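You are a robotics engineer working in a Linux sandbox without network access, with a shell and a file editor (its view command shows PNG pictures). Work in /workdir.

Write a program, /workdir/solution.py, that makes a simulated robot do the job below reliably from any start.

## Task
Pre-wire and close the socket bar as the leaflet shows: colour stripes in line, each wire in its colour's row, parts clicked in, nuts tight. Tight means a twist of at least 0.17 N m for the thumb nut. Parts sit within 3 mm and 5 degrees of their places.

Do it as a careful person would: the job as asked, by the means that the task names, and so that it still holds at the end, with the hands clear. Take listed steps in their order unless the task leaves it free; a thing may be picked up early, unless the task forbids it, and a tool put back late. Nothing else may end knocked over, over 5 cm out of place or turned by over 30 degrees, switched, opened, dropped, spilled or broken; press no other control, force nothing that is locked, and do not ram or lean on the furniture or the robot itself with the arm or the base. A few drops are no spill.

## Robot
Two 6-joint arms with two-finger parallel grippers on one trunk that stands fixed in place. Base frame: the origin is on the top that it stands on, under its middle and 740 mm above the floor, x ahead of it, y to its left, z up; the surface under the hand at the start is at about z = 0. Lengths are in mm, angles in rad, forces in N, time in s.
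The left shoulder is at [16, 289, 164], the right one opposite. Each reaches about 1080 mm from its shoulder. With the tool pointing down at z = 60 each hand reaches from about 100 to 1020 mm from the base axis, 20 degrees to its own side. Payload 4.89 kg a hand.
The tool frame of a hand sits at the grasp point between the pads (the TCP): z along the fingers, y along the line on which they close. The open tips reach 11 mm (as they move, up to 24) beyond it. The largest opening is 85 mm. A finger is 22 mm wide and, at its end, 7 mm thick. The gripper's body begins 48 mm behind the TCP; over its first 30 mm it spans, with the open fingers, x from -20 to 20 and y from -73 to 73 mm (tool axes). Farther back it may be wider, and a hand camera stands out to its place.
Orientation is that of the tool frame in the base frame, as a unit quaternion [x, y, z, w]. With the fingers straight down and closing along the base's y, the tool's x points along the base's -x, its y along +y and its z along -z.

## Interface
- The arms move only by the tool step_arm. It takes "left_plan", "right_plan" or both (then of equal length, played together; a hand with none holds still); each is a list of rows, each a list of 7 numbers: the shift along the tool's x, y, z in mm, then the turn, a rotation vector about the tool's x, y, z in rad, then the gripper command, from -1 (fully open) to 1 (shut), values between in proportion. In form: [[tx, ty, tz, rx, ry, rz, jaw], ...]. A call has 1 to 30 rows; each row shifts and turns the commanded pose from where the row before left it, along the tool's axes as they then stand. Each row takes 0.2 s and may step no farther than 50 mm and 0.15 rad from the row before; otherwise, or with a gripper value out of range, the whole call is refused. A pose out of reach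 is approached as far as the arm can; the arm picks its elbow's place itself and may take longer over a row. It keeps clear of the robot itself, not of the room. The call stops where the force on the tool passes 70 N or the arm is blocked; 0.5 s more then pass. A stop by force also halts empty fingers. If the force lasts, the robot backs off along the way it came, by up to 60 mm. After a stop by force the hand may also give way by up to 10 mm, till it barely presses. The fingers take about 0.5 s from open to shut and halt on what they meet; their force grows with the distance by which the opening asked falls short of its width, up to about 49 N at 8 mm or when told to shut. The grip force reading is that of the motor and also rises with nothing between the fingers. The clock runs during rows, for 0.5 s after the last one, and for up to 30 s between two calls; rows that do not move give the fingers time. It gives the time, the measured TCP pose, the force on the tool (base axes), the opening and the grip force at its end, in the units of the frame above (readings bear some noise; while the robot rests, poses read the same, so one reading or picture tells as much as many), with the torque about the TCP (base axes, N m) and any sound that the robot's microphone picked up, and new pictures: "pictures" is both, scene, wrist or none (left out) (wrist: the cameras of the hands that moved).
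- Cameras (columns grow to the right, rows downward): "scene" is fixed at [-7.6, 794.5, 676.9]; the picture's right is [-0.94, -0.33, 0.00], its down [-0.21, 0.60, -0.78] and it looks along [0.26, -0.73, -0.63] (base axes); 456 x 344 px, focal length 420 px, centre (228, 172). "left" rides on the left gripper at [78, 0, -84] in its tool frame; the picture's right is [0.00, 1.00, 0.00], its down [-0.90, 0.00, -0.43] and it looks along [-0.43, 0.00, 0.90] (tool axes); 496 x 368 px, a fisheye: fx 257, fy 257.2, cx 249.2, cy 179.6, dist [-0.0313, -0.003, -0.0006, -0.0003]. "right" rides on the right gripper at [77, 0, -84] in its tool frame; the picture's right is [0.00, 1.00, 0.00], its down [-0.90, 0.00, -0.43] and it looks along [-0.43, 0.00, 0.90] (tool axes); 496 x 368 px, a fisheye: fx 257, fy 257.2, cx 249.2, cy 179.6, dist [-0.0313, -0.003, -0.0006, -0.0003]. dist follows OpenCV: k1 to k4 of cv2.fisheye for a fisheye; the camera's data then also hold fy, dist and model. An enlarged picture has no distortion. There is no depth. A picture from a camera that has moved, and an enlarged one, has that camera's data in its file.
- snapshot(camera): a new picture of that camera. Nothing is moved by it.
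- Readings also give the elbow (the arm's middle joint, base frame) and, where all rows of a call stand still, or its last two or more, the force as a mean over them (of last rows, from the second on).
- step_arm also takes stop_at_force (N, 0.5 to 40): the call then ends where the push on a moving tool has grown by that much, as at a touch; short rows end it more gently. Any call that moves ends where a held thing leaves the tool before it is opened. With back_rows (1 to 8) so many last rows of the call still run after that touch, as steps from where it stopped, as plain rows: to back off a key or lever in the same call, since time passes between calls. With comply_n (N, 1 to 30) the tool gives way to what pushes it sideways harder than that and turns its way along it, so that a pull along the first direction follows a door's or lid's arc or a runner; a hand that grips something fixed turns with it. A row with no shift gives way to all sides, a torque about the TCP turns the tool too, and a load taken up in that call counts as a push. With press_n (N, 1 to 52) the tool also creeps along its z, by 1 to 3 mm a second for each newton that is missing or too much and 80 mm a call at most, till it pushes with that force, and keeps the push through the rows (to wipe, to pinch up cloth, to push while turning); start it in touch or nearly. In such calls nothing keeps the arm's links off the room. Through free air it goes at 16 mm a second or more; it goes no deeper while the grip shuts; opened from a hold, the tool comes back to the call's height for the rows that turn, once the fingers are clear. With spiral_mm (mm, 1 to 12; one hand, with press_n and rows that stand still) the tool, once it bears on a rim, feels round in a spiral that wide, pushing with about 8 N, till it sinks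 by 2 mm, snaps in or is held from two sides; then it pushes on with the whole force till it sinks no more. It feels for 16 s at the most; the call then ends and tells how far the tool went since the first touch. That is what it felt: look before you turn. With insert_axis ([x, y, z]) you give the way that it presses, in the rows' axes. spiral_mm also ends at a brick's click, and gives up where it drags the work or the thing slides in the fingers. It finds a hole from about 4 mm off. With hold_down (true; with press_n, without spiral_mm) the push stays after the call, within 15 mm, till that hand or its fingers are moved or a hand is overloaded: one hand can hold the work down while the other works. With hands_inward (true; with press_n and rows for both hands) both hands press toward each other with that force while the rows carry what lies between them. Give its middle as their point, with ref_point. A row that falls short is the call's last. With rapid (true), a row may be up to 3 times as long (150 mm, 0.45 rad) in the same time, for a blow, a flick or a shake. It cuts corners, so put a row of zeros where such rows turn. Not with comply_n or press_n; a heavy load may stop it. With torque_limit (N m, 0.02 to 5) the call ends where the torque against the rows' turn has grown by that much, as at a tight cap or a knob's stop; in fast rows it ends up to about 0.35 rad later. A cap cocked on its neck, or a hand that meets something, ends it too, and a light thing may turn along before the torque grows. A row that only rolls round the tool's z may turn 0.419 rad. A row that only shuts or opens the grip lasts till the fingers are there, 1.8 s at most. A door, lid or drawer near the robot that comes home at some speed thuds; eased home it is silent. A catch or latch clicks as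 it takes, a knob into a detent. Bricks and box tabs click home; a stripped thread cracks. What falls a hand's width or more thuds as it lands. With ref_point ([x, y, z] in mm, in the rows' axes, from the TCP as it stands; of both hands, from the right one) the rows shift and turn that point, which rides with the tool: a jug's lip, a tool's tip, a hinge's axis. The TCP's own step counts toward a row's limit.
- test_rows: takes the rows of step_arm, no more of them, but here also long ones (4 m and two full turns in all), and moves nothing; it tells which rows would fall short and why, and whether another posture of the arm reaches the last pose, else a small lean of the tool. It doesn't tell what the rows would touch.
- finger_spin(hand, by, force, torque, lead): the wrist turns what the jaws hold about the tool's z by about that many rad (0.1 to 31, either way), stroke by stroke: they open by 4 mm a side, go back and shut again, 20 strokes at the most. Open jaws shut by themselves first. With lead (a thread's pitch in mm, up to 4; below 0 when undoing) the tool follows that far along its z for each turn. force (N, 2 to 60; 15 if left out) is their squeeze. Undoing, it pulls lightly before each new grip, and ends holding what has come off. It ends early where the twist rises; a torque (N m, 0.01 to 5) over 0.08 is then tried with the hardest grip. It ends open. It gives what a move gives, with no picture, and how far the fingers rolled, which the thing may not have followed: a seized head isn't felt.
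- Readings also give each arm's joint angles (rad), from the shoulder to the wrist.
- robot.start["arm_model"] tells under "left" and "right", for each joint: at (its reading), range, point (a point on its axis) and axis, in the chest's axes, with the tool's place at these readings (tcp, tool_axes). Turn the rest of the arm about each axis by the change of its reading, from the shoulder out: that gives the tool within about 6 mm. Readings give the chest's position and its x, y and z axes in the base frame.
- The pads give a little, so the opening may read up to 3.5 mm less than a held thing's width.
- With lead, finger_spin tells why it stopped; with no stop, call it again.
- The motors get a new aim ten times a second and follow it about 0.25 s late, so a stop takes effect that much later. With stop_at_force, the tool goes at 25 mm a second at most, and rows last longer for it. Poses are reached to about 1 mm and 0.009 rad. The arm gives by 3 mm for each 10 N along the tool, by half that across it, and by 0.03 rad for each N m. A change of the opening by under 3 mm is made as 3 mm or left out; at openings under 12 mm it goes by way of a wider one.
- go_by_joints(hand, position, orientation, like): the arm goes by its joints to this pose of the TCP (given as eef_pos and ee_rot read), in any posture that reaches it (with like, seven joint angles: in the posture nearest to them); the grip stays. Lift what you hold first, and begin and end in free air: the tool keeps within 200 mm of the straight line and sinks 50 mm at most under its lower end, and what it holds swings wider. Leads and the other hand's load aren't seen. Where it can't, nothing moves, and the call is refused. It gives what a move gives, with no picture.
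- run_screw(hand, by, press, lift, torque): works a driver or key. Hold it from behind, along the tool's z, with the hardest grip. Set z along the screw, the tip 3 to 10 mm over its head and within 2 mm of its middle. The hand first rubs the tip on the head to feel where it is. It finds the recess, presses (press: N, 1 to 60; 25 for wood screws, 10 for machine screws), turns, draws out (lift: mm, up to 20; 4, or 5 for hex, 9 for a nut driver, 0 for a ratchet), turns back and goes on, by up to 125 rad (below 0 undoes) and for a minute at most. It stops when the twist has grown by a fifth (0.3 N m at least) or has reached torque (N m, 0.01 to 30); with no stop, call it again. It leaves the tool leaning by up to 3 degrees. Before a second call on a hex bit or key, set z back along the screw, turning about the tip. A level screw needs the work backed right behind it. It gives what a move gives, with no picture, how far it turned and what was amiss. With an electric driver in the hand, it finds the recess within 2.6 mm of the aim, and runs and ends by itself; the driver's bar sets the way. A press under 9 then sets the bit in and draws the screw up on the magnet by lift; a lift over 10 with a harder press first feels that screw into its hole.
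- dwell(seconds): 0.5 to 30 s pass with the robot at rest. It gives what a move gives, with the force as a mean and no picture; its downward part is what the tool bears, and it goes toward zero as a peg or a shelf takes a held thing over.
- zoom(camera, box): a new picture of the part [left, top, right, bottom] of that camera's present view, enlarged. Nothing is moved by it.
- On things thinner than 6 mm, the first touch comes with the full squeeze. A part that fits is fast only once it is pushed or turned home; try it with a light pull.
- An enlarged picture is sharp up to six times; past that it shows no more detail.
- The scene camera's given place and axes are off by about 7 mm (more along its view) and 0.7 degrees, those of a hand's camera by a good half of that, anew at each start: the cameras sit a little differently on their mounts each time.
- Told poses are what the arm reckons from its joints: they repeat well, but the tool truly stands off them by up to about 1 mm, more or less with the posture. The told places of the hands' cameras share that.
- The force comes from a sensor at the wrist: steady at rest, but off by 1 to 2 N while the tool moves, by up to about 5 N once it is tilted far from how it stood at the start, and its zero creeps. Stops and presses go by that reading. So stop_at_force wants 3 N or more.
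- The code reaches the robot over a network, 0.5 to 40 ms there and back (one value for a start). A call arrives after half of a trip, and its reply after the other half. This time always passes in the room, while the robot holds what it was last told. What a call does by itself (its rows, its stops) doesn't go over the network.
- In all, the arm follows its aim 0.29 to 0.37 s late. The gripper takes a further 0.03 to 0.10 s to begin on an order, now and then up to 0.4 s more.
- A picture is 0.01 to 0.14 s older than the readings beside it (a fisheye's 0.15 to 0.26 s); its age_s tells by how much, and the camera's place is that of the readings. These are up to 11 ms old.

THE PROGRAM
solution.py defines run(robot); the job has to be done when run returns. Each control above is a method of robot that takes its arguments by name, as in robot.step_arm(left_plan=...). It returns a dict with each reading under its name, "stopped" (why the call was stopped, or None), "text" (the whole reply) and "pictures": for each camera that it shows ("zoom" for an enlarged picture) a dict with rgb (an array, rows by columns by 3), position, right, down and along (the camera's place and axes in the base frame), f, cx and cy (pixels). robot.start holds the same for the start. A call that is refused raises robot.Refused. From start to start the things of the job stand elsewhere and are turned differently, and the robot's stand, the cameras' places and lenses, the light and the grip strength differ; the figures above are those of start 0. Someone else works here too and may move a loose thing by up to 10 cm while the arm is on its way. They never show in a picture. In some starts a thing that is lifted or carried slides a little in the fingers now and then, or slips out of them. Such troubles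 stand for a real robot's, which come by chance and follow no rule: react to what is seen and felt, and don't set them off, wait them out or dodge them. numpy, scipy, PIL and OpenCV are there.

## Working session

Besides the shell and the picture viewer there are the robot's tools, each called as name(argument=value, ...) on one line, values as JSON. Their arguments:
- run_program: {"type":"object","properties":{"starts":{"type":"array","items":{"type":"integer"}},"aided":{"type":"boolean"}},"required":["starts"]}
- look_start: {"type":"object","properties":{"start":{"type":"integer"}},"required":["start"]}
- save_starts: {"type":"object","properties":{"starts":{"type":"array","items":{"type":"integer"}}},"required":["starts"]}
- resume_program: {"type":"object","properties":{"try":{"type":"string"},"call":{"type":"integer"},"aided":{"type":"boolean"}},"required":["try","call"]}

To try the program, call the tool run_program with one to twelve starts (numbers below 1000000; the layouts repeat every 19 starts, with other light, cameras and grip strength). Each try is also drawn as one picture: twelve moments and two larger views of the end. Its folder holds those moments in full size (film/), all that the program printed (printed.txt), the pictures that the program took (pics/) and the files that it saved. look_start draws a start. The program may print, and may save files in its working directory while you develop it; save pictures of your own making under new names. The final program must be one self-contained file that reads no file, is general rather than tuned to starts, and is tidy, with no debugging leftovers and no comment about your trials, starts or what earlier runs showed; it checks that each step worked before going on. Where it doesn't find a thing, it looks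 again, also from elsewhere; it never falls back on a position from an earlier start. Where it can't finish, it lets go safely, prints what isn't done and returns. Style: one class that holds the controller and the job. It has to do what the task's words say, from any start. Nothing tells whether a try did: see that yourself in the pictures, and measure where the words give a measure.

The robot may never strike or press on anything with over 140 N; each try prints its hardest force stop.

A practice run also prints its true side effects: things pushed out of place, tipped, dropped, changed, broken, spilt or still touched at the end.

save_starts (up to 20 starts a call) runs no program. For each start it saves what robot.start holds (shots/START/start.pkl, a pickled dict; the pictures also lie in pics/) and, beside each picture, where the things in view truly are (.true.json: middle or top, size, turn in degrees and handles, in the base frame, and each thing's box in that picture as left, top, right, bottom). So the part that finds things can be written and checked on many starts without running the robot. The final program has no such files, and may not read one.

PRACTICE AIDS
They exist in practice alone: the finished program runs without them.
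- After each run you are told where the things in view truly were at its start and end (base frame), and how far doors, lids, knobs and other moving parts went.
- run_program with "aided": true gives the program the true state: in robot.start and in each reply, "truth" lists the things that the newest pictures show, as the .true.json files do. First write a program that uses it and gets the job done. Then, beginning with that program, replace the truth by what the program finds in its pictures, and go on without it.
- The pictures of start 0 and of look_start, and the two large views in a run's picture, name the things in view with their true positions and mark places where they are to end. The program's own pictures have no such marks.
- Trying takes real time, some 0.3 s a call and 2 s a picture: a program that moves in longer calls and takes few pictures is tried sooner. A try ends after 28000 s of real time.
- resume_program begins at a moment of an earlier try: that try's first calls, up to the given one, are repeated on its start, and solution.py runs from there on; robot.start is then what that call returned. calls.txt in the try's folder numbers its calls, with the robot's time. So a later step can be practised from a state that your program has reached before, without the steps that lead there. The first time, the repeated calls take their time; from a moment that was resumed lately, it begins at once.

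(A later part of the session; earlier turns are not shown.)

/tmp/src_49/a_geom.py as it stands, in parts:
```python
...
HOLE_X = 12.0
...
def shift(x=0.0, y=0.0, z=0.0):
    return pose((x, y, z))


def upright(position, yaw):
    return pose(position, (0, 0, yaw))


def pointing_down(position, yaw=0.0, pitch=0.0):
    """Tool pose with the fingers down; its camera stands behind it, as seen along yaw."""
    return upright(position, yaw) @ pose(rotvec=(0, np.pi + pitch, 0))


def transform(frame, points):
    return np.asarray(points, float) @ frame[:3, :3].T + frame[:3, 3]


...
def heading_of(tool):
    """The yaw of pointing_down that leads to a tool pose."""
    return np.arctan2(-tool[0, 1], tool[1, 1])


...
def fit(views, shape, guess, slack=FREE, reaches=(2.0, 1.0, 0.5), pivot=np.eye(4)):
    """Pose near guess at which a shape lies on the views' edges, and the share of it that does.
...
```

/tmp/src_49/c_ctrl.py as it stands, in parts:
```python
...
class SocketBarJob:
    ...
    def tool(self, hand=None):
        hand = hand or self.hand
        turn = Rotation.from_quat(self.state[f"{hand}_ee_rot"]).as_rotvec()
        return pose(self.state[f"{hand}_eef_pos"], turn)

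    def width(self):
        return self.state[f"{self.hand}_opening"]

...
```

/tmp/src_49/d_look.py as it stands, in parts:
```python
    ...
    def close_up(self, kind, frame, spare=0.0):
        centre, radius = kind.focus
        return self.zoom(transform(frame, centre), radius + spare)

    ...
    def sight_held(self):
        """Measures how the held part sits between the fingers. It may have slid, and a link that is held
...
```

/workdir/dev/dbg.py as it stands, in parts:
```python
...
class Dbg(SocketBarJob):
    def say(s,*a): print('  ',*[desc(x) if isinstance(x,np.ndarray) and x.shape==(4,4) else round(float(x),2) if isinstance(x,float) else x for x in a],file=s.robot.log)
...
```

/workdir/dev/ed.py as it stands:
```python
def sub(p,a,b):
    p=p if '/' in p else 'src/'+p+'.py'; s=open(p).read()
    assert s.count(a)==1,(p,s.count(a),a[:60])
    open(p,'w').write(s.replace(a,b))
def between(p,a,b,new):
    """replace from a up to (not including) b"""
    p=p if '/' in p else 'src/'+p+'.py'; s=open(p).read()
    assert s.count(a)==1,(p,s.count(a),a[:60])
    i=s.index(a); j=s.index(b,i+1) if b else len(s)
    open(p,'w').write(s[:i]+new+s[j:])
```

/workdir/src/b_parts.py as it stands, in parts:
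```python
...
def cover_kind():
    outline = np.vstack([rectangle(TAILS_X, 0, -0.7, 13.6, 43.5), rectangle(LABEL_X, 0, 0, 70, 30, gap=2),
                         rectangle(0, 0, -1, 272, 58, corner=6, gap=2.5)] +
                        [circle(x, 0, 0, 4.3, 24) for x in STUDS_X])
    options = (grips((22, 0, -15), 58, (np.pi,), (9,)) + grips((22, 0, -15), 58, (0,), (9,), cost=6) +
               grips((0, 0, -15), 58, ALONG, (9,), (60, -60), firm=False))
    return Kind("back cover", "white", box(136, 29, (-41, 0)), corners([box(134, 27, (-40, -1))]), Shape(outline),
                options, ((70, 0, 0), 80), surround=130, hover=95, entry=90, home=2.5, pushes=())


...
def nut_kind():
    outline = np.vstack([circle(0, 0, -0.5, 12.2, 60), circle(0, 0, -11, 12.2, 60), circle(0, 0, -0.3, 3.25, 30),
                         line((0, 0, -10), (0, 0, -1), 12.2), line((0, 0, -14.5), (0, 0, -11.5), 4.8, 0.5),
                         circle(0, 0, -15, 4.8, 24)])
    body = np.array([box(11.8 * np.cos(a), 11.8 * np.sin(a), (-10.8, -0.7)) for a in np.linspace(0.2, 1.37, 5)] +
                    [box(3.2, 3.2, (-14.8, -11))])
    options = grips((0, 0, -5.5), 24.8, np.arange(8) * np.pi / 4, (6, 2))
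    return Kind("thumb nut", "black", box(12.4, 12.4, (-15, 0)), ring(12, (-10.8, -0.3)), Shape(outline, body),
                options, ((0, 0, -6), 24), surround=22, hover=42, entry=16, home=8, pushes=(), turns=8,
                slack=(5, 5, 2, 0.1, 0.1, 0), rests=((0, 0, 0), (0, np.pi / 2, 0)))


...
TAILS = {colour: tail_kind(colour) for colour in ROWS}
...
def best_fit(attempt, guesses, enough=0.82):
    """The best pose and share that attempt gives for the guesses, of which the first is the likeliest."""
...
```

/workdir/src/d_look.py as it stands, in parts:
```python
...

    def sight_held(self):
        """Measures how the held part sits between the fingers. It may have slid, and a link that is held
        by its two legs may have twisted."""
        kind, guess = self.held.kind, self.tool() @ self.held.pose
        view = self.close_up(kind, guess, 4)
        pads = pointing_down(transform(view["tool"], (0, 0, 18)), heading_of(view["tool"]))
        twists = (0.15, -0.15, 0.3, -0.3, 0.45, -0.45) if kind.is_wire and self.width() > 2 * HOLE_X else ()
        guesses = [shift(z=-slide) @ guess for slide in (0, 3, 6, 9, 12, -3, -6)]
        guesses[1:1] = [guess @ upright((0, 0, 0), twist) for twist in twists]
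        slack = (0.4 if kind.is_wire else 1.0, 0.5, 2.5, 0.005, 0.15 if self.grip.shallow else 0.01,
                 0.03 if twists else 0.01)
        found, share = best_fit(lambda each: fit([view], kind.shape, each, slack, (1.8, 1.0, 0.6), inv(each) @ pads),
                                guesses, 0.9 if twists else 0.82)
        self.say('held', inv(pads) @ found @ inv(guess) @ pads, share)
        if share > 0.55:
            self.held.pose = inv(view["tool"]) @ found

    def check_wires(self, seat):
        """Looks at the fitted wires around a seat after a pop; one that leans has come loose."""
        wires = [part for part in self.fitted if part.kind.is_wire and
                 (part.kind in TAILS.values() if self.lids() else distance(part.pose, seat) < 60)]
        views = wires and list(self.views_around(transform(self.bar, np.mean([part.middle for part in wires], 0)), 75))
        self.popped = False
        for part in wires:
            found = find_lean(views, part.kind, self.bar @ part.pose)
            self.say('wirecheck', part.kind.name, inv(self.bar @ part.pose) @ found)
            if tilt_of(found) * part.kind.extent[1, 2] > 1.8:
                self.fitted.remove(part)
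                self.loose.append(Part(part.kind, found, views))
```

```bash
cd /workdir && cat src/c_ctrl.py src/e_plan.py
```

```text
# ---------------------------------------------------------------- the controller

class Failed(Exception):
    """The job can't be finished."""


class Retry(Exception):
    """A step went wrong in a way that a fresh look may mend."""


class SocketBarJob:
    """One hand works at a time. Loose parts are kept in the base frame, fitted ones in the bar's
    frame, as are the slots that wires have left in the rack, and the held one in the tool's; lost is
    the point at which a part went missing."""

    def __init__(self, robot):
        self.robot = robot
        self.state = robot.start
        self.aim = {hand: self.tool(hand) for hand in HANDS}
        self.opening = {hand: self.state[f"{hand}_opening"] for hand in HANDS}
        self.lens = {hand: dict(robot.start["pictures"][hand]) for hand in HANDS}
        self.picture_size = {h: np.array(self.lens[h].pop("rgb").shape[1::-1]) for h in HANDS}
        self.told_mount = {h: inv(self.tool(h)) @ camera_pose(self.lens[h]) for h in HANDS}
        self.mount = dict(self.told_mount)
        self.base = {h: np.array(robot.start["arm_model"][h]["point"][0][:2]) for h in HANDS}
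        self.hand = self.bar = self.held = self.grip = self.lost = None
        self.loose, self.fitted, self.slots = [], [], []
        self.clicked = self.popped = False

    # ------------------------------------------------------------ motion

    def tool(self, hand=None):
        hand = hand or self.hand
        turn = Rotation.from_quat(self.state[f"{hand}_ee_rot"]).as_rotvec()
        return pose(self.state[f"{hand}_eef_pos"], turn)

    def width(self):
        return self.state[f"{self.hand}_opening"]

    def force(self):
        return np.array(self.state[f"{self.hand}_ft_force"])

    def rows(self, path, step, turn):
        """Rows that lead the commanded pose straight through the poses of path."""
        jaw = float(np.clip(1 - self.opening[self.hand] / 42.5, -1, 1))
        poses = interpolate(self.aim[self.hand], path, step, turn)
        steps = [inv(here) @ there for here, there in zip(poses, poses[1:])]
        return [[*each[:3, 3].tolist(), *rotvec_of(each).tolist(), jaw] for each in steps]

    def move(self, *path, opening=None, step=45.0, turn=0.14, rest=0, **options):
        """Runs through path and returns why the arm was stopped, or None."""
        hand = self.hand
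        if opening is not None:
            self.opening[hand] = opening
        path = path or (self.aim[hand],)
        rows = self.rows([*path] + [path[-1]] * rest, step, turn)
        for first in range(0, len(rows), 30):
            self.state = self.robot.step_arm(**{f"{hand}_plan": rows[first:first + 30]}, **options)
            text = self.state["text"]
            stopped = self.state["stopped"] or ("out of reach" if "out of reach" in text else None)
            self.clicked |= "heard" in text and ("snap" in text or "click" in text)
            self.popped |= "heard" in text and "pop" in text
            if stopped:
                break
        pressed = "press_n" in options
        if not (stopped or pressed) and distance(self.tool(), path[-1]) > 8 + norm(self.force()) / 2:
            stopped = "out of reach"
        self.aim[hand] = self.tool() if stopped == "out of reach" else self.reckon_aim(path[-1], pressed, rest)
        if self.held:
            self.check_hold(stopped)
        return stopped

    def check_hold(self, stopped):
        name = self.held.kind.name
        if "left the tool" in str(stopped) or self.width() < 1.2:
            self.lost, self.held = transform(self.tool(), self.held.middle), None
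            raise Retry(f"the {name} slipped out of the fingers")
        if abs(self.width() - self.grip.width) > 4:
            self.grip = replace(self.grip, width=self.width())
            raise Retry(f"the {name} has turned in the fingers")

    def reckon_aim(self, goal, pressed, rested):
        """The commanded pose after a move. After a rest in free air it is drawn toward the measured
        one, so that the next move makes up for the arm's error at the tip of the tool or its load."""
        tool = self.tool()
        if "now the measured one" in self.state["text"]:
            return tool
        if pressed or self.state["stopped"]:
            aim = pose(rotvec=-TURN_GIVE * np.array(self.state[f"{self.hand}_moment"])) @ tool if pressed else goal
            return shift(*(tool - aim)[:3, 3]) @ shift(z=-self.force()[2] / STIFFNESS) @ aim
        tip = shift(*(self.held.pose[:3, 3] if self.held else (0, 0, 20)))
        error, share = inv(goal @ tip) @ tool @ tip, 0.7 * bool(rested)
        return goal @ tip @ pose(share * error[:3, 3], share * rotvec_of(error)) @ inv(tip)

    def bearing(self, hand, position):
        """Direction in which the arm points with its tool at a position."""
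        x, y = position[:2] - self.base[hand]
        return np.arctan2(y, x) - SIDE[hand] * np.arcsin(min(1, WRIST_OFFSET / np.hypot(x, y)))

    def twist(self, hand, tool):
        return abs(wrap(heading_of(tool) - self.bearing(hand, tool[:3, 3])))

    def forearm_end(self, hand, tool):
        wrist = transform(tool, (0, 0, -260))
        arm = upright(wrist, self.bearing(hand, wrist))
        outward, upward = 100 * unit((tool[:3, 2] @ arm[:3, :3])[::2])
        return transform(arm, (upward, -SIDE[hand] * WRIST_OFFSET, -outward))

    def spare_reach(self, hand, tool):
        """By how much, roughly, a tool pose lies within the arm's range, with the arm clear of the rest
        of the robot, the work and the leaflet."""
        wrist, heel = transform(tool, [(0, 0, -260), (0, 0, -140)]) - (*self.base[hand], 0)
        rim = transform(tool, [(0, 0, -140), (100, 0, -100), (-50, 0, -100), (0, 73, -60), (0, -73, -60),
                               (0, 50, 0), (0, -50, 0), *product((11, -11), (28, -28), [20])])
        apart, forearm = norm(rim[:, :2] - self.base[OTHER[hand]], axis=1), self.forearm_end(hand, tool)
        spare = min(arm_length(wrist[2]) - norm(wrist[:2]), norm(heel[:2]) - 235, norm(wrist[:2]) - 225,
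                    815 + 0.4 * wrist[0] - SIDE[hand] * wrist[1], 150 * (2.95 - self.twist(hand, tool)),
                    apart.min() - 100, apart[0] - 45 - 0.4 * heel[2], forearm[2] - 140)
        if self.bar is None:
            return spare
        return min(spare, least_gap(LEAFLET[1][None], transform(inv(self.bar @ LEAFLET[0]), [forearm])) - 70)

    def solids(self, but=None):
        if self.bar is None:
            return [(shift(z=PLATE_TOP), TABLE)]
        mounted = FIXTURES + [(part.pose, part.kind.extent) for part in self.fitted]
        return ([(self.bar @ frame, each) for frame, each in mounted] +
                [(part.pose, part.kind.extent) for part in self.loose if part is not but])

    def lids(self):
        """The fitted parts that hide the wires, as solids."""
        return [(self.bar @ part.pose, part.kind.extent[None] - box(2, 2, 2))
                for part in self.fitted if part.kind in (COVER, BUSH)]

    def clearance(self, obstacles, tool):
        """The least gap that the gripper and its load would have at a tool pose."""
        gap = obstacles.gap(tool, gripper_boxes(max(self.opening[self.hand], self.width())))
        if self.held:
            gap = min(gap, obstacles.gap(tool @ self.held.pose, self.held.kind.extent[None]))
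        return gap

    def kept_in_range(self, tool):
        """A tool pose, moved level as far as it takes to keep off both bases and within the arm's length."""
        for hand, back, least in ((OTHER[self.hand], 0, 215), (self.hand, 140, 245), (self.hand, 260, 235)):
            *out, z = transform(tool, (0, 0, -back)) - (*self.base[hand], 0)
            most = arm_length(z) - 15 if back == 260 else np.inf
            tool = shift(*(unit(np.array(out)) * np.clip(norm(out), least, most) - out)) @ tool
        return tool

    def route(self, start, goal, height):
        """Poses from start to goal by way of a height, round the arms' bases and within the wrist's turn."""
        ends = []
        for end in (start, goal):
            x, y, z = self.kept_in_range(shift(z=max(0, height - end[2, 3])) @ end)[:3, 3]
            bearing, yaw = self.bearing(self.hand, np.array([x, y])), heading_of(end)
            lean = rotvec_of(inv(pointing_down((0, 0, 0), yaw)) @ end)
            ends.append(np.r_[x, y, z, bearing + wrap(yaw - bearing), lean])
        return [self.kept_in_range(pointing_down(values[:3], values[3]) @ pose(rotvec=values[4:]))
                for values in np.linspace(*ends, 7)] + [goal]

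    def within_reach(self, *tools, hover=0.0):
        """Whether the arm can go to these poses, to each from so far above it."""
        path, here = [], self.aim[self.hand]
        for tool in tools:
            above = shift(z=hover) @ tool
            path += self.route(here, above, 140)[::2] + [above, shift(z=hover / 2) @ tool, tool]
            here = above
        plan = {f"{self.hand}_plan": self.rows(path, 400, 1.5)[:30]}
        return "fall short" not in self.robot.test_rows(**plan)["text"]

    def travel(self, goal, opening=None, exactly=True):
        """Goes to goal by the lowest route that is well clear of everything."""
        obstacles, start, lowest = Obstacles(self.solids()), self.aim[self.hand], 140
        if opening is not None:
            self.opening[self.hand] = opening
        if self.held:
            load = transform(self.held.pose, corners([self.held.kind.extent]))
            lowest = CARRY_HEIGHT + max(24, load[:, 2].max())
        routes = []
        for height in np.arange(lowest, 330, 15):
            path = self.route(start, goal, height)
            gaps = [self.clearance(obstacles, tool) for tool in interpolate(start, path, 15, 0.2)
                    if min(distance(tool, start), distance(tool, goal)) > 20]
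            routes.append((min([12, *gaps]) - 0.01 * height, path))
            if min([12, *gaps]) == 12:
                break
        path = max(routes, key=lambda route: route[0])[1]
        stopped = self.move(*path, step=30 if self.held else 45, rest=2)
        if stopped and (exactly or self.state["stopped"]):
            raise Retry("the arm was stopped on its way")

    def swing(self, bearing):
        """Folds the arm and turns it about its base."""
        hand = self.hand
        here = self.bearing(hand, self.aim[hand][:3, 3])
        folded = pointing_down((220, WRIST_OFFSET * SIDE[hand], 350))
        path = [upright((*self.base[hand], 0), b) @ folded for b in np.linspace(here, bearing, 6)]
        self.move(*self.route(self.aim[hand], path[0], 200), *path[1:], opening=85)

    def take_over(self, hand):
        """Tucks the other arm away behind the bench and brings this one out."""
        if self.hand != hand:
            self.hand = OTHER[hand]
            self.swing(1.5 * SIDE[self.hand])
            self.hand = hand
            self.swing(-0.1 * SIDE[hand])

    def hand_for(self, point):
        """The hand that can best go round a point."""
        return min(HANDS, key=lambda hand: abs(norm(point[:2] - self.base[hand]) - 520) + 120 * (hand != self.hand))

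    # ------------------------------------------------------------ pictures

    def zoom(self, point, radius):
        """An enlarged view of a ball around a point."""
        hand = self.hand
        lens = {**self.lens[hand], "pose": self.tool() @ self.mount[hand]}
        size = self.picture_size[hand]
        half = np.clip(radius / pixel_size(lens, point), 20, 170)
        middle = np.clip(project(lens, point), half, size - half)
        frame = [int(round(v)) for v in (*(middle - half), *(middle + half))]
        picture = self.robot.zoom(camera=hand, box=frame)["pictures"]["zoom"]
        tool = camera_pose(picture) @ inv(self.told_mount[hand])
        fingers = gripper_boxes(self.width())[:9] + box(0.5, 0.5, 0.5)
        return {**picture, "hand": hand, "point": point, "tool": tool, "pose": tool @ self.mount[hand],
                "solids": [(tool, fingers), *self.lids()]}

    def face(self, point, span, yaw=None, pitch=0.1, above=0.2):
        """Sets the camera on a point span away, as nearly with that yaw and pitch as the arm can.

        The point then lies so far above the picture's middle, clear of the fingers.
        """
        yaw = self.bearing(self.hand, point) if yaw is None else yaw
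        obstacles = Obstacles(self.solids())

        def viewpoint(turn, tip):
            tool = pointing_down((0, 0, 0), yaw + turn, pitch + tip)
            return shift(*(point - transform(tool @ self.mount[self.hand], (0, -above * span, span)))) @ tool

        def cost(option):
            tool = viewpoint(*option)
            return (abs(option[0]) + 2 * abs(option[1]) + max(0, 10 - self.spare_reach(self.hand, tool)) +
                    max(0, 15 - self.clearance(obstacles, tool)))

        options = sorted(product(np.arange(-12, 13) * 0.25, np.arange(-6, 5) * 0.1), key=cost)
        tools = [viewpoint(*option) for option in options[:24:2]]
        self.travel(next(filter(self.within_reach, tools), tools[0]), exactly=False)


    # ------------------------------------------------------------ planning

    def free_spot(self, but=None):
        """The point of the mat, in the bar's frame, that has the most room around it."""
        solids = [(inv(frame) @ self.bar, each[None]) for frame, each in self.solids(but)[2:]]

        def merit(point):
            room = min(least_gap(each, transform(frame, [point])) for frame, each in solids)
            return room - 0.05 * abs(transform(self.bar, point)[1])

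        return max(product(range(-320, 340, 20), range(-140, 40, 20), [MAT_TOP]), key=merit)

    def grip_costs(self, kind, place, obstacles, seated=False, roll=0.0):
        """How awkward each pair of hand and grip is that can hold a part at a pose. A wire need only
        be held half way into the rack."""
        costs, rise = {}, 6 if Part(kind, place).racked else 1.5
        for grip in kind.grips:
            tool = place @ grip.rolled(roll)
            lean = np.pi - tilt_of(tool)
            if lean > 1.1 or (seated and not grip.firm):
                continue
            room = gripper_boxes(grip.width + FINGER_ROOM, grip.width)
            gap = obstacles.gap(shift(z=rise * grip.shallow) @ tool, room)
            for hand in HANDS if gap > 0.3 else ():
                spare = min(self.spare_reach(hand, shift(z=z) @ tool) for z in (0, PICK_HOVER))
                if spare > -15:
                    costs[hand, grip] = (grip.cost / 2 + (20 if seated else 4) * lean + 0.5 * max(0, 4 - gap) +
                                         0.1 * max(0, 8 - gap) + 0.1 * max(0, 15 - spare) + 3 * (spare < 0) +
                                         0.1 * self.twist(hand, tool) + 0.7 * (hand != self.hand))
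        return costs

    def moves(self, part, seat):
        """The ways to move a part on, cheapest first: cost, hand, grip, its roll, goal in the bar's frame,
        and whether that is the seat. Where no grip suits both ends well, the part goes by way of the mat
        or the rack."""
        kind, obstacles = part.kind, Obstacles(self.solids(part))
        here = [(key, roll, cost + 10 * abs(roll) + 3 * part.tried.count(key[1]))
                for roll in (ROLLS if kind in MODULES else (0,))
                for key, cost in self.grip_costs(kind, part.pose, obstacles, roll=roll).items()]

        def ranked(goals):
            options = []
            for key, roll, cost in here:
                ends = [(cost + costs[key], *key, roll, goal, last) for goal, last, costs in goals
                        if key in costs and not (roll and last)]
                options += sorted(ends, key=lambda option: option[0])[:2]
            return sorted(options, key=lambda option: option[0])

        goals = seats = [(goal, True, self.grip_costs(kind, self.bar @ goal, obstacles, True))
                         for goal in kind.equal_poses(seat)]
        yield from (option for option in ranked(seats)[:12] if option[0] < 10)
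        spot = self.free_spot(part)
        places = [kind.resting(spot, yaw, rest) for rest in kind.rests for yaw in ALONG + ACROSS]
        for slot in [slot for slot in self.slots if slot.kind.turns == kind.turns and kind.is_wire][-3:]:
            places += kind.equal_poses(slot.pose)
        stages = [(place, self.grip_costs(kind, self.bar @ place, obstacles)) for place in places]
        for _ in range(2):
            onward = [min((costs[key] + cost for _, _, after in goals for key, cost in after.items() if key in costs),
                          default=np.inf) for _, costs in stages]
            goals = seats + [(place, False, {key: cost + rest + 3 for key, cost in costs.items()})
                             for (place, costs), rest in zip(stages, onward) if rest < np.inf]
        yield from sorted(ranked(goals)[:200], key=lambda option: option[0] + 3 * (option[1] != self.hand))

    def plan(self, part, seat):
        """Grip, roll, goal and finality of the best move that an arm can make, with that arm brought out."""
        reached = {}
        for cost, hand, grip, roll, goal, last in self.moves(part, seat):
            tool = part.pose @ grip.rolled(roll)
            if (hand, grip, roll) not in reached:
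                self.take_over(hand)
                self.opening[hand] = grip.width + FINGER_ROOM
                reached[hand, grip, roll] = self.within_reach(tool, hover=PICK_HOVER)
            if reached[hand, grip, roll]:
                self.take_over(hand)
                if self.within_reach(tool, self.bar @ goal @ grip.tool, hover=PICK_HOVER):
                    self.say('plan', part.kind.name, hand, 'last', last, 'cost', cost, 'w', grip.width, 'lean', np.pi - tilt_of(tool), np.pi - tilt_of(goal @ grip.tool), 'roll', roll, grip.tool[:3, 3], goal)
                    return grip, roll, goal, last
        return None
```

```bash
cd /workdir && PYTHONPATH=dev python3 - <<'EOP'
from ed import *
sub('b_parts','hover=42, entry=16, home=8,','hover=42, entry=16, home=10,')
sub('b_parts','hover=95, entry=90, home=2.5,','hover=95, entry=90, home=4,')
between('d_look','    def sight_held(self):','    def check_wires','''    def sight_held(self):
        """Measures how the held part sits between the fingers. It may have slid, which a plain tail doesn't
        show, and a link that is held by its two legs may have twisted."""
        kind, guess = self.held.kind, self.tool() @ self.held.pose
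        view = self.close_up(kind, guess, 4)
        pads = pointing_down(transform(view["tool"], (0, 0, 18)), heading_of(view["tool"]))
        twists = (0.15, -0.15, 0.3, -0.3, 0.45, -0.45) if kind.is_wire and self.width() > 2 * HOLE_X else ()
        slides = () if kind in TAILS.values() else (3, 6, 9, 12, -3, -6)
        guesses = [guess @ upright((0, 0, 0), twist) for twist in (0, *twists)]
        guesses += [shift(z=-slide) @ guess for slide in slides]
        slack = (0.4 if kind.is_wire else 1.0, 0.5, 2.5 if slides else 0.3, 0.005,
                 0.15 if self.grip.shallow else 0.01 if slides else 0.015, 0.03 if twists else 0.01)
        found, share = best_fit(lambda each: fit([view], kind.shape, each, slack, (1.8, 1.0, 0.6), inv(each) @ pads),
                                guesses, 0.9 if twists else 0.82)
        self.say('held', inv(pads) @ found @ inv(guess) @ pads, share)
        if share > 0.55:
            self.held.pose = inv(view["tool"]) @ found

''')
EOP
cat dev/tl.py; ./mk full
```

```text
import sys,time; sys.path.insert(0,'dev')
from job import *
def cases(*ns):
    for r in runs_of(*ns):
        last=None; cur=None
        for step,n,w,l in events(r,'held','lowered'):
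            if step in (13,14,15):
                x=[float(v) for v in re.findall(r'-?\d+\.?\d*',l)]
                if w=='held' and step!=last: cur=(r,step,n,x); last=step
                if w=='lowered' and cur: yield (*cur,x[0]); cur=None
def shape(colour,top=40,low=30,gap=2.):
    return Shape(np.vstack([line((0, 0, CORE_LENGTH + 1.5), (0, 0, 64), WIRE_RADIUS,gap),circle(0, 0, CORE_LENGTH, WIRE_RADIUS, low),circle(0,0,75,CORE_RADIUS,top)]),np.array([box(1.1, 1.1, (CORE_LENGTH, 16))]),colour)
if __name__=='__main__':
  ims=[]
  for r,step,n,x,low in cases(44,46,49):
    v=L(r,n); k=STEPS[step][0]; R=v['tool']@pose(rotvec=(0,np.pi,0)); R[:3,3]=v['point']; guess=R@shift(z=-35)
    pads = pointing_down(transform(v["tool"], (0, 0, 18)), heading_of(v["tool"])); S=shape(k.shade)
    res=[fit([v],S,shift(z=-s)@guess,(0.4,.5,2.5,.005,.02,.01),(1.8,1.,.6),inv(shift(z=-s)@guess)@pads) for s in (0,3,6,9,12,-3,-6)]
    d=lambda F:(inv(v['tool'])@F)[:3,3]-(inv(v['tool'])@guess)[:3,3]
    F,sh=res[0]; oth=max([(s,d(G)[2]) for G,s in res if abs(d(G)[2]-d(F)[2])>1.5])
    print(r,step,f'old {x[2]:.1f} L{low:.1f} new',d(F).round(1),f'{sh:.2f} other {oth[0]:.2f} at {oth[1]:.1f}',end='  |' if step<15 else '\n')
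    if sh<oth[0]+.1: ims.append(lab(draw(v,S.visible(v,F),F,s=1)[100:,170:-170].copy(),r))
  if ims: sheet(ims[:16],cols=8,scale=1.2)
built
```

```bash
cd /workdir && cat src/a_geom.py
```

```text
"""Assembles the socket bar: modules, link wires, tail wires, back cover, cable bush, thumb nuts.

Lengths are in mm and poses are 4x4 matrices. Every part has its x axis along the bar, toward the
end with the colour patches, and its z axis up; the red row then lies at +y. The origin of a wire
is at its lower tips, that of any other part in the middle of its top face.
"""
from contextlib import suppress
from dataclasses import dataclass, replace
from itertools import combinations, product

import cv2
import numpy as np
from numpy.linalg import inv, norm
from scipy.ndimage import binary_fill_holes
from scipy.optimize import least_squares
from scipy.spatial.transform import Rotation

HANDS = ("left", "right")
OTHER = {"left": "right", "right": "left"}
SIDE = {"left": -1, "right": 1}
WRIST_OFFSET = 134.0
CARRY_HEIGHT = 60.0
STIFFNESS = 3.0
OUTWARD_GIVE = 0.045
TURN_GIVE = 0.03
FINGER_ROOM = 11.0
PICK_HOVER = 55.0
NUT_TORQUE = 0.25
ROWS = {"green": 0.0, "red": 15.0, "blue": -15.0}
PLATE_TOP = 20.5
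MAT_TOP = -12.5
RACK_TOP = -2.5
LEAFLET_Y = -215.0
PATCH_X = 105.5
WINDOWS_X = (72.0, 24.0, -24.0, -72.0)
TAILS_X = 84.0
LABEL_X = -20.0
STUDS_X = (-122.0, 122.0)
SURVEY_X = (400, 250, 80, -90, -260)
STUD_HEIGHT = 53.2
MODULE_TOP = 14.4
COVER_TOP = 41.0
BUSH_TOP = 51.6
NUT_TOP = 56.0
HOLE_X = 12.0
HOLE_DEPTH = 9.5
WIRE_RADIUS = 1.65
CORE_RADIUS = 0.87
CORE_LENGTH = 10.0
LINK_HEIGHT = 28.7
BEND_RADIUS = 5.0
# Turn against the bar, pitch, distance and sideways offset of the views that calibrate a camera.
CALIBRATION_VIEWS = ((-1.6, 0.0, 280, 0), (-1.3, 0.5, 215, -70), (-0.6, -0.15, 215, 0),
                     (0.0, 0.45, 300, -90), (0.6, -0.15, 215, 0), (1.3, 0.5, 215, 70),
                     (1.8, 0.1, 230, 70))


# ---------------------------------------------------------------- geometry

def pose(position=(0, 0, 0), rotvec=(0, 0, 0)):
    result = np.eye(4)
    result[:3, :3] = cv2.Rodrigues(np.array(rotvec, float))[0]
    result[:3, 3] = position
    return result


def shift(x=0.0, y=0.0, z=0.0):
    return pose((x, y, z))


def upright(position, yaw):
    return pose(position, (0, 0, yaw))


def pointing_down(position, yaw=0.0, pitch=0.0):
    """Tool pose with the fingers down; its camera stands behind it, as seen along yaw."""
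    return upright(position, yaw) @ pose(rotvec=(0, np.pi + pitch, 0))


def transform(frame, points):
    return np.asarray(points, float) @ frame[:3, :3].T + frame[:3, 3]


def rotvec_of(frame):
    return Rotation.from_matrix(frame[:3, :3]).as_rotvec()


def yaw_of(frame):
    return np.arctan2(frame[1, 0], frame[0, 0])


def heading_of(tool):
    """The yaw of pointing_down that leads to a tool pose."""
    return np.arctan2(-tool[0, 1], tool[1, 1])


def tilt_of(frame):
    return np.arccos(np.clip(frame[2, 2], -1, 1))


def distance(first, second):
    return norm(first[:3, 3] - second[:3, 3])


def angle_between(first, second):
    return norm(rotvec_of(inv(first) @ second))


def interpolate(start, path, step, turn):
    """Poses from start straight through those of path, no farther apart than a step and a turn."""
    poses = [start]
    for goal in path:
        here = poses[-1]
        way, spin = goal[:3, 3] - here[:3, 3], rotvec_of(inv(here) @ goal)
        count = int(max(norm(way) / step, norm(spin) / turn)) + 1
        poses += [shift(*(part * way)) @ here @ pose(rotvec=part * spin) for part in np.linspace(0, 1, count + 1)[1:]]
    return poses


def wrap(angle):
    return (angle + np.pi) % (2 * np.pi) - np.pi


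def unit(vectors):
    return vectors / norm(vectors, axis=-1, keepdims=True)


# ---------------------------------------------------------------- boxes
# A box is its lowest and its highest corner; a solid is a pose with a stack of boxes in it.

def box(x, y, z):
    """Each axis is given as a range or as a half width."""
    return np.array([(-span, span) if np.isscalar(span) else span for span in (x, y, z)], float).T


def corners(boxes):
    return np.array([corner for each in boxes for corner in product(*each.T)])


def edge_points(each):
    """Points along the edges of a box."""
    return np.vstack([np.linspace(a, b, int(norm(b - a) / 3) + 2)
                      for a, b in combinations(corners([each]), 2) if np.sum(a != b) == 1])


def least_gap(boxes, points):
    """The least distance from boxes to points in their frame; below zero where one is inside."""
    beyond = np.maximum(boxes[:, None, 0] - points, points - boxes[:, None, 1])
    gaps = norm(np.maximum(beyond, 0), axis=2) + np.minimum(beyond.max(2), 0)
    return gaps.min(initial=100.0)


def hidden_by(frame, boxes, eye, points):
    eye, points = transform(inv(frame), eye), transform(inv(frame), points)
    crossings = (boxes[:, :, None] - eye) / (points - eye + 1e-9)
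    enter, leave = crossings.min(1).max(2), crossings.max(1).min(2)
    return np.any((enter < leave) & (enter < 1) & (enter > 0), 0)


def arm_length(height):
    """How far from its base an arm can hold its wrist at a height."""
    return 925 - (height - 250) ** 2 / 950


def tip_reach(opening):
    """How far the finger tips stand beyond the TCP."""
    return np.sqrt(57.0 ** 2 - (opening / 2 - 6.2) ** 2) - 33.0


def gripper_boxes(opening, closing_to=85.0):
    """Fingers with the room that they sweep, linkage, body, camera and wrist in the tool frame."""
    shut, inner = min(opening, closing_to) / 2, opening / 2
    tip = tip_reach(2 * shut)
    finger = [(11, 6.5, (tip - 38, tip)), (8, 13.5, (tip - 44, tip - 6.5)),
              (14, 20, (tip - 44, tip - 39))]
    boxes = [box(x, sorted((s * shut, s * (inner + y))), z) for x, y, z in finger for s in (1, -1)]
    return np.array(boxes + [box(14, inner + 32, (-48, tip - 44)),
                             box(19, min(73, inner + 42), (-60, tip - 55)),
                             box(20, 73, (-100, -48)), box((-56, 100), 20, (-123, -80)),
                             box(45, 45, (-310, -95))])


# ---------------------------------------------------------------- cameras
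# A view is a picture with its camera's true pose and the solids that may hide things in it.

def camera_pose(picture):
    result = shift(*picture["position"])
    axes = np.column_stack([picture["right"], picture["down"], picture["along"]])
    result[:3, :3] = Rotation.from_matrix(axes).as_matrix()
    return result


def project(view, points):
    x, y, z = np.moveaxis((points - view["pose"][:3, 3]) @ view["pose"][:3, :3], -1, 0)
    if view.get("model") == "fisheye":
        radius = np.hypot(x, y) + 1e-9
        angle = np.arctan2(radius, z)
        bent = angle * (1 + sum(k * angle ** (2 * i + 2) for i, k in enumerate(view["dist"])))
        x, y = x * bent / radius, y * bent / radius
    else:
        x, y = x / np.maximum(z, 1), y / np.maximum(z, 1)
    return np.stack([view["cx"] - 0.5 + view["f"] * x,
                     view["cy"] - 0.5 + view.get("fy", view["f"]) * y], -1)


def point_at(view, pixel, height):
    """The point at a height that a pixel of an enlarged picture shows."""
    eye = view["pose"][:3, 3]
    ray = view["pose"][:3, :3] @ (*(pixel - (view["cx"], view["cy"])), view["f"])
    return eye + ray * (height - eye[2]) / ray[2]


def sample(image, pixels):
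    pixels = pixels.astype(np.float32)
    return cv2.remap(image, pixels[..., 0], pixels[..., 1], cv2.INTER_LINEAR)


def in_sight(view, points, solids=(), margin=2):
    pixels, size = project(view, points), np.array(view["rgb"].shape[1::-1])
    seen = np.all((pixels > margin) & (pixels < size - 1 - margin), -1)
    for frame, boxes in [*view["solids"], *solids]:
        seen &= ~hidden_by(frame, boxes, view["pose"][:3, 3], points)
    return seen


def pixel_size(view, point):
    return norm(point - view["pose"][:3, 3]) / view["f"]


def rectify(view, plane, half_size, cell):
    """The view laid flat on a plane's xy, black where it shows nothing, and each cell's place."""
    xs, ys = (np.arange(-half, half + cell / 2, cell) for half in half_size)
    grid = np.stack(np.meshgrid(xs, ys, [0.0]), -1)[:, :, 0]
    points = transform(plane, grid)
    seen = in_sight(view, points.reshape(-1, 3)).reshape(*grid.shape[:2], 1)
    return (sample(view["rgb"], project(view, points)) + np.float32(0.1)) * seen, grid


def covered_by(view, solids):
    """The pixels of a view that lie within the outlines of solids."""
    covered = np.zeros(view["rgb"].shape[:2], np.uint8)
    for frame, each in solids:
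        points = transform(frame, edge_points(each))
        points = points[transform(inv(view["pose"]), points)[:, 2] > 20]
        if len(points):
            cv2.fillConvexPoly(covered, cv2.convexHull(project(view, points).astype(np.int32)), 1)
    return covered > 0


def colour_strength(image, colour):
    red, green, blue = np.moveaxis(np.log(image.astype(np.float32) + 12), -1, 0)
    if colour == "red":
        return np.minimum((red - np.maximum(green, blue)) / 0.38, (red + blue - 2 * green) / 0.5)
    if colour == "blue":
        return np.minimum((blue - red) / 0.62, (blue - green) / 0.18)
    return np.minimum((green - red) / 0.55, (green - blue) / 0.12)


def blobs(mask, grid, smallest, largest):
    """The cells, in plane coordinates, of every patch of the mask whose area is within limits."""
    count, labels, stats, _ = cv2.connectedComponentsWithStats(mask.astype(np.uint8))
    area = stats[:, cv2.CC_STAT_AREA] * (grid[0, 1, 0] - grid[0, 0, 0]) ** 2
    return [grid[labels == i] for i in range(1, count) if smallest <= area[i] <= largest]


# ---------------------------------------------------------------- outlines and their fit
# An outline is an array of rows: a point, the edge's direction there, and a signed radius that is
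# zero for a sharp edge and otherwise stands for one flank of a round rod.

def line(start, end, radius=0.0, gap=1.0):
    start, end = np.array(start, float), np.array(end, float)
    count = max(2, int(norm(end - start) / gap))
    points = np.linspace(start, end, count)
    flanks = (radius, -radius) if radius else (0.0,)
    return np.vstack([np.c_[points, np.tile([*unit(end - start), r], (count, 1))] for r in flanks])


def circle(x, y, z, radius, count=16, start=0.0, end=2 * np.pi):
    angle = start + (np.arange(count) + 0.5) * (end - start) / count
    cos, sin, zero = np.cos(angle), np.sin(angle), np.zeros(count)
    return np.c_[x + radius * cos, y + radius * sin, zero + z, -sin, cos, zero, zero]


def rectangle(x, y, z, length, width, corner=1.5, gap=1.0):
    a, b = length / 2, width / 2
    return np.vstack([line((x - a + corner, y + s * b, z), (x + a - corner, y + s * b, z), gap=gap)
                      for s in (1, -1)] +
                     [line((x + s * a, y - b + corner, z), (x + s * a, y + b - corner, z), gap=gap)
                      for s in (1, -1)])


def rounded(z, length, width, radius):
    """A rectangle round the z axis whose corners are arcs."""
    arcs = [circle(x * (length / 2 - radius), y * (width / 2 - radius), z, radius, 6,
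                   i * np.pi / 2, (i + 1) * np.pi / 2)
            for i, (x, y) in enumerate(((1, 1), (-1, 1), (-1, -1), (1, -1)))]
    return np.vstack([rectangle(0, 0, z, length, width, radius - 0.1), *arcs])


def moved(outline, frame):
    return np.c_[transform(frame, outline[:, :3]), outline[:, 3:6] @ frame[:3, :3].T, outline[:, 6]]


def outline_points(view, outline, frame):
    points = transform(frame, outline[:, :3])
    along = outline[:, 3:6] @ frame[:3, :3].T
    across = unit(np.cross(along, points - view["pose"][:3, 3]))
    return points + across * outline[:, 6:], along, across


def edge_image(view, colour):
    """The smoothed picture, with a further channel that brings out a wire's colour."""
    if ("edges", colour) not in view:
        image = np.sqrt(view["rgb"].astype(np.float32) + 8)
        if colour:
            image = np.dstack([0.6 * image, 5 * np.clip(colour_strength(view["rgb"], colour), 0.3, 1.3)])
        view["edges", colour] = cv2.GaussianBlur(image, (0, 0), 1.0)
    return view["edges", colour]


def find_edges(view, outline, frame, reach, colour=None):
    """For each outline point: the nearby edge's pixel, its normal in pixels a mm, and its worth."""
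    points, along, across = outline_points(view, outline, frame)
    pixels = project(view, points)
    tangent = unit(project(view, points + 0.1 * along) - pixels)
    normal = tangent[:, ::-1] * (1, -1)
    normal *= np.sum((project(view, points + across) - pixels) * normal, 1, keepdims=True)
    step = 0.7 / np.median(norm(normal, axis=1))
    offsets = np.arange(-int(reach / step) - 3, int(reach / step) + 4) * step
    profile = sample(edge_image(view, colour), pixels[:, None] + offsets[:, None] * normal[:, None])
    rise = profile[:, 2:] - profile[:, :-2]
    slope = norm(rise, axis=2)
    if colour:
        slope *= rise[..., 3] * np.sign(outline[:, 6:]) < 0.05
    offsets = offsets[1:-1]
    peaks = (slope[:, 1:-1] >= slope[:, :-2]) & (slope[:, 1:-1] > slope[:, 2:])
    merit = np.sqrt(slope[:, 1:-1]) * peaks * np.exp(-0.7 * (offsets[1:-1] / reach) ** 2)
    best, index = merit.argmax(1) + 1, np.arange(len(points))
    before, peak, after = slope[index, best - 1], slope[index, best], slope[index, best + 1]
    found = offsets[best] + step * 0.5 * (after - before) / (2 * peak - before - after + 1e-6)
    worth = np.clip(peak / 0.5, 0, 1) * (peak > 0.1) * (merit.max(1) > 0)
    return pixels + np.clip(found, -2 * reach, 2 * reach)[:, None] * normal, normal, worth


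def edge_errors(view, outline, frame, edges):
    pixels, normal, _ = edges
    miss = project(view, outline_points(view, outline, frame)[0]) - pixels
    return np.sum(miss * normal, 1) / np.sum(normal ** 2, 1)


@dataclass
class Shape:
    """An outline, the boxes with which the thing hides parts of it, and a wire's colour."""
    outline: np.ndarray
    body: np.ndarray = None
    colour: str = None

    def visible(self, view, frame):
        solids = [] if self.body is None else [(frame, self.body)]
        return self.outline[in_sight(view, outline_points(view, self.outline, frame)[0], solids, 8)]


EVIDENCE = 600.0
FREE = (20, 20, 20, 0.5, 0.5, 0.5)
LEVEL = (20, 20, 20, 0, 0, 0.5)


def fit(views, shape, guess, slack=FREE, reaches=(2.0, 1.0, 0.5), pivot=np.eye(4)):
    """Pose near guess at which a shape lies on the views' edges, and the share of it that does.

    slack tells how far the pose may well differ from guess, along and about the axes of pivot, a
    frame within the shape.
    """
    slack, change = np.array(slack, float), np.zeros(6)
    before, after = guess @ pivot, inv(pivot)

    def placed(values):
        return before @ pose(*(values * slack).reshape(2, 3)) @ after

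    def misses(values):
        frame = placed(values)
        return np.concatenate([edge_errors(v, o, frame, e) for (v, o), e in zip(seen, edges)])

    for reach in reaches:
        seen = [(view, shape.visible(view, placed(change))) for view in views]
        seen = [(view, part) for view, part in seen if len(part) > 10]
        if not seen:
            return guess, 0.0
        edges = [find_edges(view, part, placed(change), reach, shape.colour) for view, part in seen]
        worth = np.concatenate([e[2] for e in edges])
        for widths in reach * np.geomspace(0.8, 0.25, 8).reshape(2, 4):
            errors, step = misses(change), np.zeros(6)
            slopes = np.column_stack([misses(change + nudge) - errors for nudge in 1e-3 * np.eye(6)]) * 1e3
            for width in widths:
                weights = EVIDENCE / len(worth) * worth / (1 + ((errors + slopes @ step) / width) ** 2) ** 2
                weighted = slopes.T * weights
                step = -np.linalg.solve(weighted @ slopes + np.eye(6), weighted @ errors + change)
            change = change + step
    close = max(0.42, pixel_size(views[0], before[:3, 3]))
    matched = (np.abs(misses(change)) < close) & (worth > 0)
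    return placed(change), matched.sum() / max(len(matched), 0.2 * len(shape.outline))
```

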